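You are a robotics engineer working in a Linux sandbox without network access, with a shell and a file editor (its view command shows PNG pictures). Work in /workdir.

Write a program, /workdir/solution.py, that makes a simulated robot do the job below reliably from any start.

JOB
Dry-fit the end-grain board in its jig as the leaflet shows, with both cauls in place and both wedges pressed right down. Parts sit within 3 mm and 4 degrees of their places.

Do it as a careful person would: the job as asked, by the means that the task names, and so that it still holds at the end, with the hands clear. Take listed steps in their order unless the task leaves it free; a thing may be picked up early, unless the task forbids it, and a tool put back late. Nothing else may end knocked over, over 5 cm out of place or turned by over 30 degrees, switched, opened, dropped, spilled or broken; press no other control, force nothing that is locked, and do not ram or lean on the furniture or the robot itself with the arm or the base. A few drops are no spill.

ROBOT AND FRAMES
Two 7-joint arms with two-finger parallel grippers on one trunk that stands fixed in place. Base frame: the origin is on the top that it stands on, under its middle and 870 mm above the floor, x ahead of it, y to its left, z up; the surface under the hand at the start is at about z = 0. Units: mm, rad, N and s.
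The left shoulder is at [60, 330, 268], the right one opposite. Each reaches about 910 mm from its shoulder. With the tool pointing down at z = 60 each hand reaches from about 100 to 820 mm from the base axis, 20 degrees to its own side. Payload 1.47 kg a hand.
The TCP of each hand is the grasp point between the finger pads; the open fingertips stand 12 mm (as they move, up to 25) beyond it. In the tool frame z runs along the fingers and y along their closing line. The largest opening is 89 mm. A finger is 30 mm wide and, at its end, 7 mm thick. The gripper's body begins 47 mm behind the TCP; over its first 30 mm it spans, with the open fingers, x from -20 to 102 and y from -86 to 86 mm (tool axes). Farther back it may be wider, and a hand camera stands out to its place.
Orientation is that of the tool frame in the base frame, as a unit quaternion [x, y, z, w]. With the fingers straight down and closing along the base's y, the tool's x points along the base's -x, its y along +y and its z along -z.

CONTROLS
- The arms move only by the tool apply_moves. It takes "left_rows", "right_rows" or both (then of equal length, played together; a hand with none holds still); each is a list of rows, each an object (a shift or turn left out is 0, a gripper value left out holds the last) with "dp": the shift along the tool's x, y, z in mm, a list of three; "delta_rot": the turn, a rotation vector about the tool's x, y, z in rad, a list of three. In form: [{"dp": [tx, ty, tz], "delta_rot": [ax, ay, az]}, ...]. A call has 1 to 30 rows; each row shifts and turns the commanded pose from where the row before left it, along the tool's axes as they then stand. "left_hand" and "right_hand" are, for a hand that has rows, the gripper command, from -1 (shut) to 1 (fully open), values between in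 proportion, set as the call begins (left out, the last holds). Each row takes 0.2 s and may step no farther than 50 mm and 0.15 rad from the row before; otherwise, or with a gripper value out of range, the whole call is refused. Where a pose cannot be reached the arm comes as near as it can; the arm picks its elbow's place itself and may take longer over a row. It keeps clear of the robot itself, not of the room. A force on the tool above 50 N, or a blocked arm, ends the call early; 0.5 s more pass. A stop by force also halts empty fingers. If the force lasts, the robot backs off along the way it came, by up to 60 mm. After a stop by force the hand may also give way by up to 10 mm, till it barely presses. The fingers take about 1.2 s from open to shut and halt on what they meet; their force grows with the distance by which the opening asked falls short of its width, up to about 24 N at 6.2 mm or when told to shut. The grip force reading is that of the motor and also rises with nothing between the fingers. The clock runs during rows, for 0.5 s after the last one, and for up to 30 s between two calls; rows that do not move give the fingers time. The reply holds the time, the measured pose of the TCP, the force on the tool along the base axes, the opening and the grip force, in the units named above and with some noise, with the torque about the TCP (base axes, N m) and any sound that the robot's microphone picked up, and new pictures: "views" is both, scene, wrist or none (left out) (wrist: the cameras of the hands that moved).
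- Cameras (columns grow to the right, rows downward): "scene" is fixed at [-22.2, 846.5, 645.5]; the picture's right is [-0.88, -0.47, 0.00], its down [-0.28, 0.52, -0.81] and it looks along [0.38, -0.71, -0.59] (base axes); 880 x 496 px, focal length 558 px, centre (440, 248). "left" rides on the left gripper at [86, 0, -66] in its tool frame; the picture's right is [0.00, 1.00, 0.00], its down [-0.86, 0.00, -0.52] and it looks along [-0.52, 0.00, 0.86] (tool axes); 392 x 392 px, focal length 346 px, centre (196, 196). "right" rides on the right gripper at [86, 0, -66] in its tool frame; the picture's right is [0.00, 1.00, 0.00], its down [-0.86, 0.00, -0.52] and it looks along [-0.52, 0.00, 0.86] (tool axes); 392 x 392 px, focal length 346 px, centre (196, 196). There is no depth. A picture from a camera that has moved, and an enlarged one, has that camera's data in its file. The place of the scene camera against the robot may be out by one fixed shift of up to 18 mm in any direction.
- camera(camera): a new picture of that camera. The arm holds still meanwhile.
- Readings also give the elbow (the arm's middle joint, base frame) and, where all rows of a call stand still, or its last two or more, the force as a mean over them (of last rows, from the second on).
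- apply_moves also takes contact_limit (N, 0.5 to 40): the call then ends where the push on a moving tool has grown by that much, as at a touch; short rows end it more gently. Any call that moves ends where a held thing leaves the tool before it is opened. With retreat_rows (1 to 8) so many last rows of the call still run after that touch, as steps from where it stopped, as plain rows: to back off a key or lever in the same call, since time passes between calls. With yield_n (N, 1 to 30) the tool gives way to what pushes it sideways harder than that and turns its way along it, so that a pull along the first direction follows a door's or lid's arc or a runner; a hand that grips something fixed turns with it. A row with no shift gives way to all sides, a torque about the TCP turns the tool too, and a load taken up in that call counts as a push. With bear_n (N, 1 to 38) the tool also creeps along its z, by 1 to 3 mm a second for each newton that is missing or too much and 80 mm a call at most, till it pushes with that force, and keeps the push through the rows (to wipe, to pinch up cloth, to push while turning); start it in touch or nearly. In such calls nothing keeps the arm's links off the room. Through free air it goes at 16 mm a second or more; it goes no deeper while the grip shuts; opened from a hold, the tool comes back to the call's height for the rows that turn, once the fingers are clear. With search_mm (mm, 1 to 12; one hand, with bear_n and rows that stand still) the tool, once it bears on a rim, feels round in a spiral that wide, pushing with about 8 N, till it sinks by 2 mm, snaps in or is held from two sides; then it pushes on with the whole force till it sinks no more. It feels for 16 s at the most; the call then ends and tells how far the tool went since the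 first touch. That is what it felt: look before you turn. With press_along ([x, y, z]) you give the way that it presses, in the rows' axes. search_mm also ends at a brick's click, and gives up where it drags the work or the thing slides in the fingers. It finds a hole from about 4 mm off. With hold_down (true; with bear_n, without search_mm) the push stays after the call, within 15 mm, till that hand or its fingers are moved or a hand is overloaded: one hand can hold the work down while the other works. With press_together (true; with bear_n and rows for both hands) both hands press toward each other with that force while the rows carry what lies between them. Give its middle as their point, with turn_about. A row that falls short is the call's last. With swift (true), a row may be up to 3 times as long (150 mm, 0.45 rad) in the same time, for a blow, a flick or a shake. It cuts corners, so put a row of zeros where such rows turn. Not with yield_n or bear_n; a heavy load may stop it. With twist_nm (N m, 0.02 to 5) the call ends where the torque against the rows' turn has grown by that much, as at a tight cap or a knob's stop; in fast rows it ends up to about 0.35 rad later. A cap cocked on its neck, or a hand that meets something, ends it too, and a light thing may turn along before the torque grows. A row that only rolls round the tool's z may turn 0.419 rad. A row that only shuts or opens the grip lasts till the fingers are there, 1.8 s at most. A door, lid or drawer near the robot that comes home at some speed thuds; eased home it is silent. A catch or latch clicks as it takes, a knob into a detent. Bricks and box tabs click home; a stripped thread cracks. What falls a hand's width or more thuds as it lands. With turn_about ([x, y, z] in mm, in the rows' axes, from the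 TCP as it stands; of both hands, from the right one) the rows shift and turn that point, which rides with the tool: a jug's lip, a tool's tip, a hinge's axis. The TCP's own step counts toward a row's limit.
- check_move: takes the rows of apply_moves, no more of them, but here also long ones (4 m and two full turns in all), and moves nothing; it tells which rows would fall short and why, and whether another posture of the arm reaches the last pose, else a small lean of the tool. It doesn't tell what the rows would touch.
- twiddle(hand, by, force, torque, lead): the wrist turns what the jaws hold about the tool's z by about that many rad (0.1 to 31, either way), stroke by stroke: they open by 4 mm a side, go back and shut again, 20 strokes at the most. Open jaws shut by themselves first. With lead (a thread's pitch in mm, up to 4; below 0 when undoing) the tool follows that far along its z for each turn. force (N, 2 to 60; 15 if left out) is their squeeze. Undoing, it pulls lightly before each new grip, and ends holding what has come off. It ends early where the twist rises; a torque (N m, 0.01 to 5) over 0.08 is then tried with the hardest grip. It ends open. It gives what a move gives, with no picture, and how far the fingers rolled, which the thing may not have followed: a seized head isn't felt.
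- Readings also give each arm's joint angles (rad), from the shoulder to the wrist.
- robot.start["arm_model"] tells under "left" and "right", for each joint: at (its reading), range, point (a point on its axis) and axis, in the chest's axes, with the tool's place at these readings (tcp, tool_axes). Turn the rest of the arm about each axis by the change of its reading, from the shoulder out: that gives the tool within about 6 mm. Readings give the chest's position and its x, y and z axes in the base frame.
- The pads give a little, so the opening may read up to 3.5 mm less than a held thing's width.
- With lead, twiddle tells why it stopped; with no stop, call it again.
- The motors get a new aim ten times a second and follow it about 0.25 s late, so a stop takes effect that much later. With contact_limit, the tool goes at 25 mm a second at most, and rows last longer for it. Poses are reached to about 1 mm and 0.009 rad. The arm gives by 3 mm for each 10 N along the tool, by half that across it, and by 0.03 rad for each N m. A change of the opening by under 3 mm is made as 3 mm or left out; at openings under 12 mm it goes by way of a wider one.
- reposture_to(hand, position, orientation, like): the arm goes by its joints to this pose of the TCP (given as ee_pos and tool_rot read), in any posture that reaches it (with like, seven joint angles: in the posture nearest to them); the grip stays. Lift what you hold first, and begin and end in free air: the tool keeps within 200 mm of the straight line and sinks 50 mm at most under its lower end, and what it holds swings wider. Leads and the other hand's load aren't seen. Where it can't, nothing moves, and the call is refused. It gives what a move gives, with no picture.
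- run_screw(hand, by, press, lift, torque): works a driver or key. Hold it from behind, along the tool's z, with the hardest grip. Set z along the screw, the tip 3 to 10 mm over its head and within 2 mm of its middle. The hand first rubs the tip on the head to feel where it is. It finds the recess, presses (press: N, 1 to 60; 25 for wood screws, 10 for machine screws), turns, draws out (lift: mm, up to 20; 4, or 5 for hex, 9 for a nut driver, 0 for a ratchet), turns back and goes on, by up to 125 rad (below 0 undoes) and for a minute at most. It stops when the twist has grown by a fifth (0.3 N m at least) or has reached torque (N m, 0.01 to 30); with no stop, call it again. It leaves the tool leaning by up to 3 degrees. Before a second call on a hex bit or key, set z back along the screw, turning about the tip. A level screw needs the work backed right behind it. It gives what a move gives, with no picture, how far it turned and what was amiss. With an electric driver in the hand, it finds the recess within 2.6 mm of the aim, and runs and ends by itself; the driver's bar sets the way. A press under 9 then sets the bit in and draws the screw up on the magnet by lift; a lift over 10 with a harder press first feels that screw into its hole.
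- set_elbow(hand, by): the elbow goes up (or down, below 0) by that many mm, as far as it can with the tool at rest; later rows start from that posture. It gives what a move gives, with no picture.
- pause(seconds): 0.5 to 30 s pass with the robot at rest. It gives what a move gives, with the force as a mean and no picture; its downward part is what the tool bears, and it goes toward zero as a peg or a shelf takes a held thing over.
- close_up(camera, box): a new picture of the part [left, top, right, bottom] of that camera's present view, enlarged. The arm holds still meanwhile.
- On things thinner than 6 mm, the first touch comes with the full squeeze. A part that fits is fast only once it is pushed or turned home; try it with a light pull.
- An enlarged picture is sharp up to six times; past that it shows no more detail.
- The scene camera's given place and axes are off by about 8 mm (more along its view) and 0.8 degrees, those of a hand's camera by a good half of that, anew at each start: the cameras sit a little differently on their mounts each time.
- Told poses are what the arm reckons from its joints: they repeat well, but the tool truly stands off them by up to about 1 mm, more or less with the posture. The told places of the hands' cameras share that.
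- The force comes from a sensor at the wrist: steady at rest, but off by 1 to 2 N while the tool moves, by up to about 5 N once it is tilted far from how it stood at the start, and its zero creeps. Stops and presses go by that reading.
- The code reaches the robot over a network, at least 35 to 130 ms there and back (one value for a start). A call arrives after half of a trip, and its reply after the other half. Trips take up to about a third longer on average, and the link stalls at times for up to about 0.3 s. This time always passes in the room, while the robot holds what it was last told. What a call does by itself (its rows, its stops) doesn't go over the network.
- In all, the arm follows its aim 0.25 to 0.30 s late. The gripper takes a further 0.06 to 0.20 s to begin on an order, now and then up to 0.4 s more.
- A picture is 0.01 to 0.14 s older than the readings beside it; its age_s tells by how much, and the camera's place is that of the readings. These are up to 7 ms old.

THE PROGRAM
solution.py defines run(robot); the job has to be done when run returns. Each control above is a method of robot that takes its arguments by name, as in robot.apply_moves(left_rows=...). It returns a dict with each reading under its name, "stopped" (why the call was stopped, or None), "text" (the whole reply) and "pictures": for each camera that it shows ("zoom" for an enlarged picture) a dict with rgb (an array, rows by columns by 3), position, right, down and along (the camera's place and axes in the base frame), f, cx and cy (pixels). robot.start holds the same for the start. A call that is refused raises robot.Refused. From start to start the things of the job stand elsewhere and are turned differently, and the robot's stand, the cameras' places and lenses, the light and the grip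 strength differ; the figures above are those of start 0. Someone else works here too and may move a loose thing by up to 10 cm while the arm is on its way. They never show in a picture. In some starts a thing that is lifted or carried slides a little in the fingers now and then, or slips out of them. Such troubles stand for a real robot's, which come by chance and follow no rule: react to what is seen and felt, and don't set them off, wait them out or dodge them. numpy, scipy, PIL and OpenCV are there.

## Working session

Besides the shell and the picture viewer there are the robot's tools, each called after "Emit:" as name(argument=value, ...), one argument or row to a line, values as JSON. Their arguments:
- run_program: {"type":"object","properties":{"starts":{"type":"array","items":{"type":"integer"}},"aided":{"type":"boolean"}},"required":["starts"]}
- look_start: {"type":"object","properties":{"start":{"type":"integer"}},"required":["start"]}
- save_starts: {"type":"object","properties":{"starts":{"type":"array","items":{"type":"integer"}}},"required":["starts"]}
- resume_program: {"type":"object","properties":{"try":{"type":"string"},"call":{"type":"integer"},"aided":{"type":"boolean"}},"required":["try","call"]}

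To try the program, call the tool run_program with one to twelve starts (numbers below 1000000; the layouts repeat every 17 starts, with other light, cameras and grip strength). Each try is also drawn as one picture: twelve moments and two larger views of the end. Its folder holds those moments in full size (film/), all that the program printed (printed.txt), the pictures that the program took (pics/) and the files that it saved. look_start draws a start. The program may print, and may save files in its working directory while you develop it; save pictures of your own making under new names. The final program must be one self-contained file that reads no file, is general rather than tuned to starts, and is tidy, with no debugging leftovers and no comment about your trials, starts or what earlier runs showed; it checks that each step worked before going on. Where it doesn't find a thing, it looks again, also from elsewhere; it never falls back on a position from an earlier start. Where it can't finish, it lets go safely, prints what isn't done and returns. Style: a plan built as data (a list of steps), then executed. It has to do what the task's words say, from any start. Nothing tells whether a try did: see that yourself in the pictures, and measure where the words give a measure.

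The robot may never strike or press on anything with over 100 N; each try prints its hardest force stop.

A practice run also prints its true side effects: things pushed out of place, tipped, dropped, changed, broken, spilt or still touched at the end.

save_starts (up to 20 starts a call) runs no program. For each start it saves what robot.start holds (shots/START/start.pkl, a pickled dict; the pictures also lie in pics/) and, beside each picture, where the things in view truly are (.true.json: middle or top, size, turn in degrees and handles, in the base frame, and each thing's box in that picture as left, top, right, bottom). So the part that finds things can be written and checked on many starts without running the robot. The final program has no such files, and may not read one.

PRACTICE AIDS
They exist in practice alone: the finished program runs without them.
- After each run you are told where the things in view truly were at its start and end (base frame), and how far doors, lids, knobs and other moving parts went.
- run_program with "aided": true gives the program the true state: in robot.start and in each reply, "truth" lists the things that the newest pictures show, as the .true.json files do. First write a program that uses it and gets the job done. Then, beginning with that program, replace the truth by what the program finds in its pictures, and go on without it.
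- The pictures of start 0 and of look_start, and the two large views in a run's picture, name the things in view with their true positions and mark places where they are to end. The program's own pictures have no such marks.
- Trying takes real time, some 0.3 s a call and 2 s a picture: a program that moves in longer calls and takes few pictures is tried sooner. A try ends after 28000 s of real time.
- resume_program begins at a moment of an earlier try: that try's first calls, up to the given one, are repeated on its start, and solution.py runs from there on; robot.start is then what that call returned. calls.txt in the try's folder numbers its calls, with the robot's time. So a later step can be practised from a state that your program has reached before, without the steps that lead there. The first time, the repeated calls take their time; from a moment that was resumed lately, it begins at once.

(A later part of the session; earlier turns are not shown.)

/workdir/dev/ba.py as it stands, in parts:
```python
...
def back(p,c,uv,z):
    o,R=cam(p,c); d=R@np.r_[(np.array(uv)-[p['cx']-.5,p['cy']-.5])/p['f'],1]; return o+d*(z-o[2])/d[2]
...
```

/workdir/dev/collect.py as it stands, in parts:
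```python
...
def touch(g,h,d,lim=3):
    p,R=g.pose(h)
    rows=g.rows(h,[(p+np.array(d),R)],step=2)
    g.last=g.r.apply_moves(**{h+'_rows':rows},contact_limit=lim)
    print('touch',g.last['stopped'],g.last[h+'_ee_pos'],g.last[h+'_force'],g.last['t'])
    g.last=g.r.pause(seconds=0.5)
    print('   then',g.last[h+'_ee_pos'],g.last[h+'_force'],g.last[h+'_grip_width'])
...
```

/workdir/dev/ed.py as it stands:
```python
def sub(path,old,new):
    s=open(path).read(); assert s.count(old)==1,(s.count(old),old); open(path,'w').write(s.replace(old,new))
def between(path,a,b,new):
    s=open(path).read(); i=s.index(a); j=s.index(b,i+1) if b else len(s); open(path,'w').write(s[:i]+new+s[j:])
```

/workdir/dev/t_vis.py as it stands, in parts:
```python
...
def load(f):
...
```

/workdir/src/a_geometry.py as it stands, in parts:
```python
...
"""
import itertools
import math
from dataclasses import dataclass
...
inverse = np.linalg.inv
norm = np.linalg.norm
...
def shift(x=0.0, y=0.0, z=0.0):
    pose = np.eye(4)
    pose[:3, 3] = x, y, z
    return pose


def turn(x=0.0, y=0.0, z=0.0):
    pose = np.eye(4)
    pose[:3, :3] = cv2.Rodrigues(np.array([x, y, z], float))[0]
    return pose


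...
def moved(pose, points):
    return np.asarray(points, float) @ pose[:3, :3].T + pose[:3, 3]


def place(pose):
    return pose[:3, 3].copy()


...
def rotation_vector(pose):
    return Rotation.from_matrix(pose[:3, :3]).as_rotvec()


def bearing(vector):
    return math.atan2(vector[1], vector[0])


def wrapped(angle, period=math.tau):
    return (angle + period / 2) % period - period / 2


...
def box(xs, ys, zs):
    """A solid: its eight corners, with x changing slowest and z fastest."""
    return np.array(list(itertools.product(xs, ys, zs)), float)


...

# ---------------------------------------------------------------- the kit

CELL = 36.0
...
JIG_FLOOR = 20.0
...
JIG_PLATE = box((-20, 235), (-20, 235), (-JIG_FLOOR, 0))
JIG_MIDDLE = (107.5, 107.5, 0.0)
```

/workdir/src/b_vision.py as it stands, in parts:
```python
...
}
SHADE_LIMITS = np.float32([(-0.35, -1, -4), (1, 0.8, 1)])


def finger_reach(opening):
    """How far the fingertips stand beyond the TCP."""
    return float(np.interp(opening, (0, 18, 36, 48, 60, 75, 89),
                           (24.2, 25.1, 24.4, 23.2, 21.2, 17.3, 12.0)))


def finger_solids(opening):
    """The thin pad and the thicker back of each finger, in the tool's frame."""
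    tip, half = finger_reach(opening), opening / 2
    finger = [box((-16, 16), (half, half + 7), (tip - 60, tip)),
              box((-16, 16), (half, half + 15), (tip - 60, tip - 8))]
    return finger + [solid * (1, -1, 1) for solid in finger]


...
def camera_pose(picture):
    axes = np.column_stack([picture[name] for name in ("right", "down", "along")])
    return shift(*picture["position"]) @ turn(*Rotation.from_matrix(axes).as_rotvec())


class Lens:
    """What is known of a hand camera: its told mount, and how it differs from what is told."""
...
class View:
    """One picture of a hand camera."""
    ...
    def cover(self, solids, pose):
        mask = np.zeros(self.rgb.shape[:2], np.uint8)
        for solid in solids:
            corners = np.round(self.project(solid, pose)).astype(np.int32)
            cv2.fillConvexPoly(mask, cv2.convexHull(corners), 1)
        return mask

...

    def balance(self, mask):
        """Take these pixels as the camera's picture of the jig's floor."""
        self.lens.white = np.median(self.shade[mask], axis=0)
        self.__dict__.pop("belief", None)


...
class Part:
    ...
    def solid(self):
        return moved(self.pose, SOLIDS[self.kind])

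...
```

View /workdir/pics/m.png

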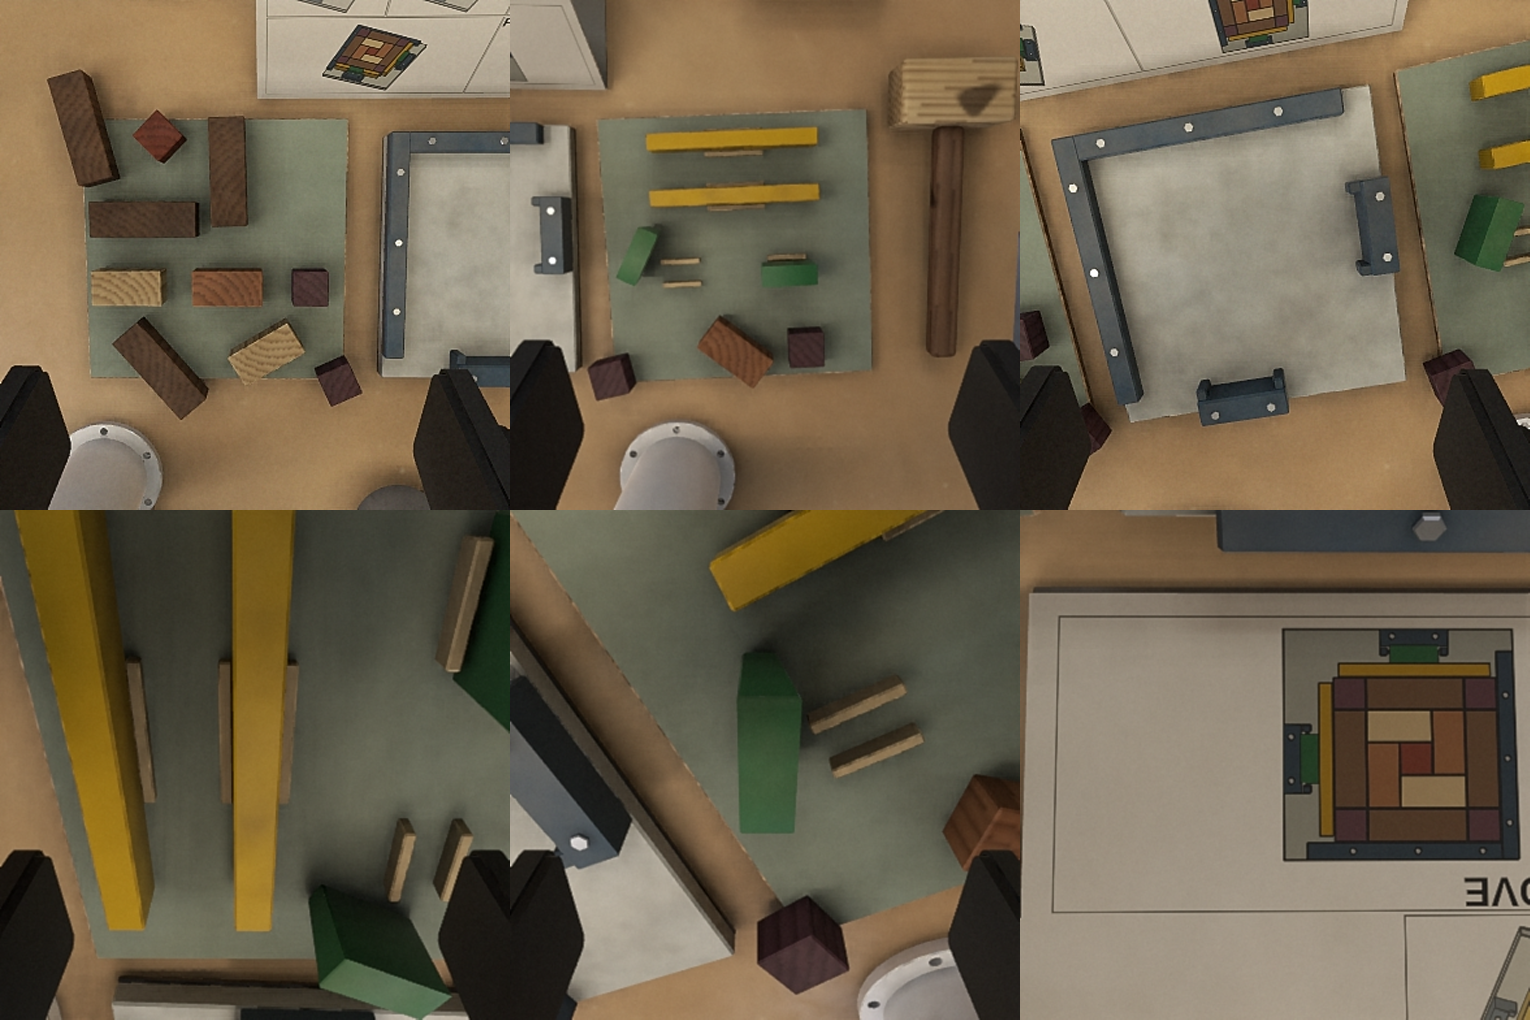

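```bash
cd /workdir && grep -h -i -m6 "short\|reach" runs/00[3456]_start2/printed.txt | cut -c1-420 | head -14; grep -n "check_move" -A4 runs/005_start2/solution.py | head -30; cat runs/006_start2/printed.txt | cut -c1-200 | tail -22; python3 - <<'E'
import json
for t in json.load(open('shots/2/pics/000_right.true.json')): print(t)
E
```

```text
[176, 363, 45] 0 6 {'stopped': None, 'text': "left hand would fall short: row 2, 3, 4 (row 2: the arm would meet the robot's body; short by 12.0 mm and 0.0 rad; no clear posture reaches the last pose from here)", 'left hand would fall short': "row 2, 3, 4 (row 2: the arm would meet the robot's body; short by 12.0 mm and 0.0 rad; no clear posture reaches the last pose from here)", 'pictures': {}}
[176, 363, 45] -1.57 14 {'stopped': None, 'text': 'left hand would fall short: row 8, 9, 10, 11, 12, 13, 14 (row 8: joint 2, 7 at its end (1 is at the shoulder); short by 6.0 mm and 0.035 rad; no clear posture reaches the last pose from here)', 'left hand would fall short': 'row 8, 9, 10, 11, 12, 13, 14 (row 8: joint 2, 7 at its end (1 is at the shoulder); short by 6.0 mm and 0.035 rad; no clear posture reaches the l
[180, 280, 45] -1.4 13 {'stopped': None, 'text': 'left hand would fall short: row 11, 12, 13 (row 11: joint 2, 7 at its end (1 is at the shoulder); short by 17.0 mm and 0.122 rad; no clear posture reaches the last pose from here)', 'left hand would fall short': 'row 11, 12, 13 (row 11: joint 2, 7 at its end (1 is at the shoulder); short by 17.0 mm and 0.122 rad; no clear posture reaches the last pose from here)', 'pi
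[190, 330, 45] -0.8 8 {'stopped': None, 'text': 'left hand would fall short: row 7, 8 (row 7: joint 2, 4, 7 at its end (1 is at the shoulder); short by 29.0 mm and 0.0 rad; another posture of the arm reaches the last pose)', 'left hand would fall short': 'row 7, 8 (row 7: joint 2, 4, 7 at its end (1 is at the shoulder); short by 29.0 mm and 0.0 rad; another posture of the arm reaches the last pose)', 'pictures': {}}
[210, 330, 45] -1.57 14 {'stopped': None, 'text': 'left hand would fall short: row 9, 10, 11, 12, 13, 14 (row 9: joint 2, 7 at its end (1 is at the shoulder); short by 7.0 mm and 0.07 rad; no clear posture reaches the last pose from here; it does with the tool turned by [0.0, 0.262, 0.0] rad about the base axes)', 'left hand would fall short': 'row 9, 10, 11, 12, 13, 14 (row 9: joint 2, 7 at its end (1 is at the shou
[210, 330, 45] 0 6 {'stopped': None, 'text': "left hand would fall short: row 3, 4 (row 3: the arm would meet the robot's body; short by 10.0 mm and 0.0 rad; no clear posture reaches the last pose from here; it does with the tool turned by [-0.367, 0.367, 0.0] rad about the base axes)", 'left hand would fall short': "row 3, 4 (row 3: the arm would meet the robot's body; short by 10.0 mm and 0.0 rad; no clear posture 
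62:                rep=robot.check_move(left_rows=[{'dp':(R.T@(q-p)).tolist(),'delta_rot':Rot.from_matrix(R.T@Q).as_rotvec().tolist()}])
63-                tx=rep['text']; res.append((r,lean,yaw,tx))
64-                line+= 'o' if 'another posture' in tx else '.' if 'short' in tx else '#'
65-            print(r,'%5.2f'%lean,line,flush=True)
66-    print(time.time()-t0)
touch stopped in row 7 (right hand): the force on the tool changed by as much as was asked; the commanded pose now lies on the row's line, as far along as the tool got [330.5, 43.3, 55.6] [-0.4, -0.9,
   then [330.5, 43.3, 55.6] [-0.4, -0.3, 0.3] 0.0
right at [330.2  34.4  51.8] err [ 0.2 -0.6 -0.2] [ 0.001 -0.004  0.   ] [0.752, 0.248, 0.176, 2.307, -0.075, 0.586, -0.585] 127.4
touch stopped in row 7 (right hand): the force on the tool changed by as much as was asked; the commanded pose now lies on the row's line, as far along as the tool got [329.8, 43.0, 51.8] [-0.3, -0.9,
   then [329.8, 43.0, 51.8] [-0.4, -0.6, 0.3] 0.0
right at [330.1  34.7  48.2] err [ 0.1 -0.3  0.2] [-0.007  0.004  0.   ] [0.75, 0.262, 0.178, 2.295, -0.077, 0.595, -0.585] 132.2
touch stopped in row 6 (right hand): the force on the tool changed by as much as was asked; the commanded pose now lies on the row's line, as far along as the tool got [330.4, 43.1, 47.5] [0.0, -0.6, 
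   then [330.0, 43.0, 48.4] [-0.5, -0.1, 0.1] 0.0
right at [330.6  35.7  44.3] err [0.6 0.7 0.3] [ 0.001 -0.004  0.   ] [0.752, 0.269, 0.178, 2.306, -0.086, 0.567, -0.576] 137.2
touch stopped in row 2 (right hand): the force on the tool changed by as much as was asked; the commanded pose now lies on the row's line, as far along as the tool got [330.0, 35.3, 44.3] [-0.3, -0.2,
   then [330.4, 35.5, 44.4] [-0.3, 0.0, 0.4] 0.0
right at [330.4  35.7  44.3] err [0.4 0.7 4.3] [ 0.003 -0.     0.002] [0.754, 0.271, 0.176, 2.302, -0.091, 0.572, -0.571] 141.2
touch stopped in row 2 (right hand): the force on the tool changed by as much as was asked; the commanded pose now lies on the row's line, as far along as the tool got [330.5, 35.8, 44.3] [-0.5, -0.2,
   then [330.5, 35.7, 44.3] [-0.3, 0.0, 0.2] 0.0
right at [330.5  35.9  44.3] err [0.5 0.9 7.3] [ 0.003 -0.     0.002] [0.752, 0.271, 0.178, 2.302, -0.091, 0.572, -0.571] 145.2
touch stopped in row 2 (right hand): the force on the tool changed by as much as was asked; the commanded pose now lies on the row's line, as far along as the tool got [330.6, 36.0, 44.3] [-0.9, -0.8,
   then [330.6, 35.9, 44.3] [-0.3, 0.0, 0.2] 0.0
right at [ 329.8 -100.6  199.5] err [-0.2 -0.6 -0.5] [ 0.003 -0.     0.002] [0.609, -0.363, 0.091, 2.487, 0.037, 1.014, -0.897] 150.2
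left at [329.2  31.8 234.7] err [-0.8 13.5 -3.8] [ 0.026 -0.002  0.001] [0.749, -0.243, 0.073, 2.279, 0.04, 1.086, 0.661] 153.0
STOP stopped in row 9 (right hand): the force on the tool passed its limit at 55 N (the readings are from after the stop) (hand on the other arm); the commanded pose is now the measured one
left at [303.3   0.6 233.5] err [-26.7 -17.7  -5. ] [-0.398 -0.384 -0.831] [0.695, -0.325, 0.014, 2.449, 0.637, 0.941, 0.967] 155.4
right at [328.1 -99.5 199.5] err [-1.9  0.5 -0.5] [ 0.006 -0.006  0.012] [0.389, -0.38, 0.304, 2.485, 0.122, 1.023, 0.595] 159.4
time_s
things
```

```bash
cd /workdir && cat > src/c_arm.py <<'E'
# ---------------------------------------------------------------- the arms

class Trouble(Exception):
    """Something did not go as it was meant to."""


def pointing_down(heading, lean=0.0, bank=0.0):
    """Fingers down with the camera toward a heading. A lean tips the fingers that way."""
    return turn(z=heading) @ turn(x=math.pi) @ turn(x=bank, y=lean)


def tool_angles(pose):
    """The heading, lean and bank of the tool."""
    down = -pose[2, :3]
    bank, lean = np.array([down[1], -down[0]]) / np.sinc(math.acos(min(down[2], 1)) / math.pi)
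    return np.array([bearing((pose @ turn(x=-bank, y=-lean))[:, 0]), lean, bank])


def hand_solids(opening):
    """The whole hand in the tool's frame: fingers, their links, knuckles, camera and wrist."""
    link = box((-16, 16), (opening / 2, opening / 2 + 32), (-47, finger_reach(opening) - 35))
    return finger_solids(opening) + [
        link, link * (1, -1, 1), box((-20, 20), (-86, 86), (-77, -47)),
        box((0, 115), (-25, 25), (-130, -47)), box((-45, 45), (-70, 70), (-300, -77))]


def rows_between(poses):
    steps = [inverse(a) @ b for a, b in zip(poses, poses[1:])]
    return [{"dp": place(step).tolist(), "delta_rot": rotation_vector(step).tolist()} for step in steps]


class Arm:
    """One arm with its hand and its camera."""

    def __init__(self, robot, name):
        self.robot, self.name = robot, name
        self.side = 1 if name == "left" else -1
        self.reading = robot.start
        self.shoulder = np.add(robot.start["chest position"], robot.start["arm_model"][name]["point"][0])
        self.lens = Lens(inverse(self.pose) @ camera_pose(robot.start["pictures"][name]))
        self.rest = shift(330, self.side * 500, 300) @ pointing_down(0)
        self.jig = None

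    @property
    def pose(self):
        rotation = Rotation.from_quat(self.reading[f"{self.name}_tool_rot"])
        return shift(*self.reading[f"{self.name}_ee_pos"]) @ turn(*rotation.as_rotvec())

    @property
    def opening(self):
        return self.reading[f"{self.name}_grip_width"]

    def outward(self, point):
        """The level way from the shoulder to a point."""
        return (point - self.shoulder)[:2]

    def roll(self, pose):
        """About how far the wrist has to roll from the middle of its range for a pose."""
        return wrapped(tool_angles(pose)[0] - bearing(self.outward(place(pose))))

    def strain(self, pose):
        """0 for a pose that is easily reached, and over 1 for one that is not worth asking for."""
        wrist = norm(self.outward(moved(pose, (0, 0, -250))))
        return max((abs(self.roll(pose)) / 2.95) ** 4, (200 - wrist) / 40, (wrist - 700) / 120)

    def path(self, goals, step=45.0, swing=0.14):
        """Poses from here through the goals, within the wrist's range and off the arm's own foot."""
        poses = [self.pose]
        last_joint = self.side * self.reading[f"{self.name}_joint angles"][6]
        roll = last_joint + wrapped(self.roll(self.pose) - last_joint)
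        for goal in goals:
            ends = poses[-1], goal
            first, last = (np.r_[place(pose), tool_angles(pose)] for pose in ends)
            change = last - first
            change[3] = wrapped(change[3])
            spin = change[3] - wrapped(bearing(self.outward(last[:3])) - bearing(self.outward(first[:3])))
            roll += spin
            if abs(spin) > 0.3:
                change[3] += wrapped(roll) - roll
                roll = wrapped(roll)
            count = math.ceil(max(norm(change[:3]) / step, norm(change[3:]) / swing, 1))
            least = [min(200, norm(self.outward(place(pose)))) for pose in ends]
            for share in np.arange(1, count + 1) / count:
                state = first + share * change
                out = self.outward(state[:3])
                state[:2] += out * max(0, np.interp(share, (0, 1), least) / norm(out) - 1)
                poses.append(shift(*state[:3]) @ pointing_down(*state[3:]))
        return poses

    def reaches(self, *goals):
        rows = rows_between(self.path(goals, 160, 0.8))
        try:
            return "fall short" not in self.robot.check_move(**{f"{self.name}_rows": rows})["text"]
        except self.robot.Refused:
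            return False

    def play(self, rows, opening=None, **options):
        """Play any number of rows; tells why they were stopped, or None."""
        if opening is not None:
            options[f"{self.name}_hand"] = float(np.clip(2 * opening / WIDE_OPEN - 1, -1, 1))
        for end in reversed(range(len(rows), 0, -30)):
            options[f"{self.name}_rows"] = rows[max(0, end - 30):end]
            self.reading = self.robot.apply_moves(**options)
            if self.reading["stopped"]:
                return self.reading["stopped"]
        return None

    def go(self, *goals, step=45.0, opening=None):
        """Move through free air."""
        stopped = self.play(rows_between(self.path(goals, step)) + [{}], opening)
        if stopped or norm(place(self.pose) - place(goals[-1])) > 8:
            raise Trouble(stopped or f"the {self.name} arm fell short")

    def feel(self, goal, force=5.0, creep=0.0):
        """Move straight toward a pose, very slowly for its last `creep` mm; tells of a touch."""
        way = place(goal) - place(self.pose)
        near = shift(*-way * min(1, creep / max(norm(way), 1e-6))) @ goal
        count = math.ceil(norm(place(goal) - place(near)) / 1.2)
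        poses = self.path([near], 5, 0.06)
        poses += [shift(*(place(goal) - place(near)) * (i + 1) / count) @ near for i in range(count)]
        return bool(self.play(rows_between(poses) + [{}], contact_limit=force))

    def set_fingers(self, opening):
        self.play([{}], opening)

    def look(self):
        return View(self.robot.camera(camera=self.name)["pictures"][self.name], self.lens, self.opening)

    def viewpoint(self, spot, distance, heading, lean):
        """The tool's pose that has a spot in the middle of the camera's picture."""
        facing = pointing_down(heading, lean)
        return shift(*spot - moved(facing @ self.lens.mount, (0, 0, distance))) @ facing

    def park(self):
        height = max(place(self.pose)[2] + 40, 150)
        self.go(shift(z=height - place(self.pose)[2]) @ self.pose)
        self.go(self.rest, opening=WIDE_OPEN)


E
PYTHONPATH=dev python3 - <<'E'
from ed import *
sub('src/a_geometry.py','''# ---------------------------------------------------------------- the kit
''','''def separations(solids, others):
    """The gap between each solid and each of the others, and the direction across that gap."""
    first, second = np.broadcast_arrays(np.asarray(solids)[:, None], np.asarray(others)[None])
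    own, their = (solid[..., [4, 2, 1], :] - solid[..., :1, :] for solid in (first, second))
    crossed = [np.cross(own, np.roll(their, k, axis=2)) for k in range(3)]
    axes = np.concatenate([own, their, *crossed], axis=2) + 1e-6
    axes /= norm(axes, axis=3, keepdims=True)
    axes = np.concatenate([axes, -axes], axis=2)
    gaps = (axes @ second.swapaxes(2, 3)).min(axis=3) - (axes @ first.swapaxes(2, 3)).max(axis=3)
    return gaps.max(axis=2), np.take_along_axis(axes, gaps.argmax(axis=2)[..., None, None], 2)[:, :, 0]


def clearance(solids, pose, others):
    """The least gap between solids at a pose and other solids, counted up to 20 mm."""
    solids, others = moved(pose, solids), np.asarray(others)
    apart = np.maximum(others.min(axis=1) - solids.max(axis=1)[:, None],
                       solids.min(axis=1)[:, None] - others.max(axis=1)).max(axis=2)
    near = apart < 20
    if not near.any():
        return 20.0
    return min(20.0, separations(solids[near.any(axis=1)], others[near.any(axis=0)])[0].min())


# ---------------------------------------------------------------- the kit
''')
sub('src/a_geometry.py','''JIG_MIDDLE = (107.5, 107.5, 0.0)
''','''JIG_MIDDLE = (107.5, 107.5, 0.0)

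# The room that the leaflet takes up where it stands behind the jig, leaning back.
LEAFLET = moved(shift(-52, 57, -JIG_FLOOR) @ turn(y=-0.42), box((-60, 0), (-220, 220), (0, 300)))
''')
sub('src/b_vision.py','''def finger_reach(opening):''','''WIDE_OPEN = 88.8


def finger_reach(opening):''')
sub('src/b_vision.py','''SHADE_LIMITS = np.float32([(-0.35, -1, -4), (1, 0.8, 1)])


WIDE''','''SHADE_LIMITS = np.float32([(-0.35, -1, -4), (1, 0.8, 1)])
WIDE''')
sub('src/b_vision.py','''    def balance(self, mask):''','''    def past(self, others, solid=None):
        """This view without what other solids cover; given a solid, only those in front of it."""
        if solid is not None:
            across = separations([solid], others)[1][0]
            front = across @ place(self.told) > (across @ solid.T).max(axis=1)
            others = np.asarray(others)[front]
        eye = inverse(self.told)
        hidden = self.cover([s for s in others if moved(eye, s)[:, 2].min() > 10], np.eye(4))
        view = copy.copy(self)
        view.belief, view.clear = self.belief, self.clear * (1 - hidden)
        return view

    def balance(self, mask):''')
sub('src/a_geometry.py','import itertools\n','import copy\nimport itertools\n')
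E
grep -n "every\|'text'" runs/004_start2/printed.txt | grep -v "would fall short:" | cut -c1-300 | head -3
```

```text
(no output)
```

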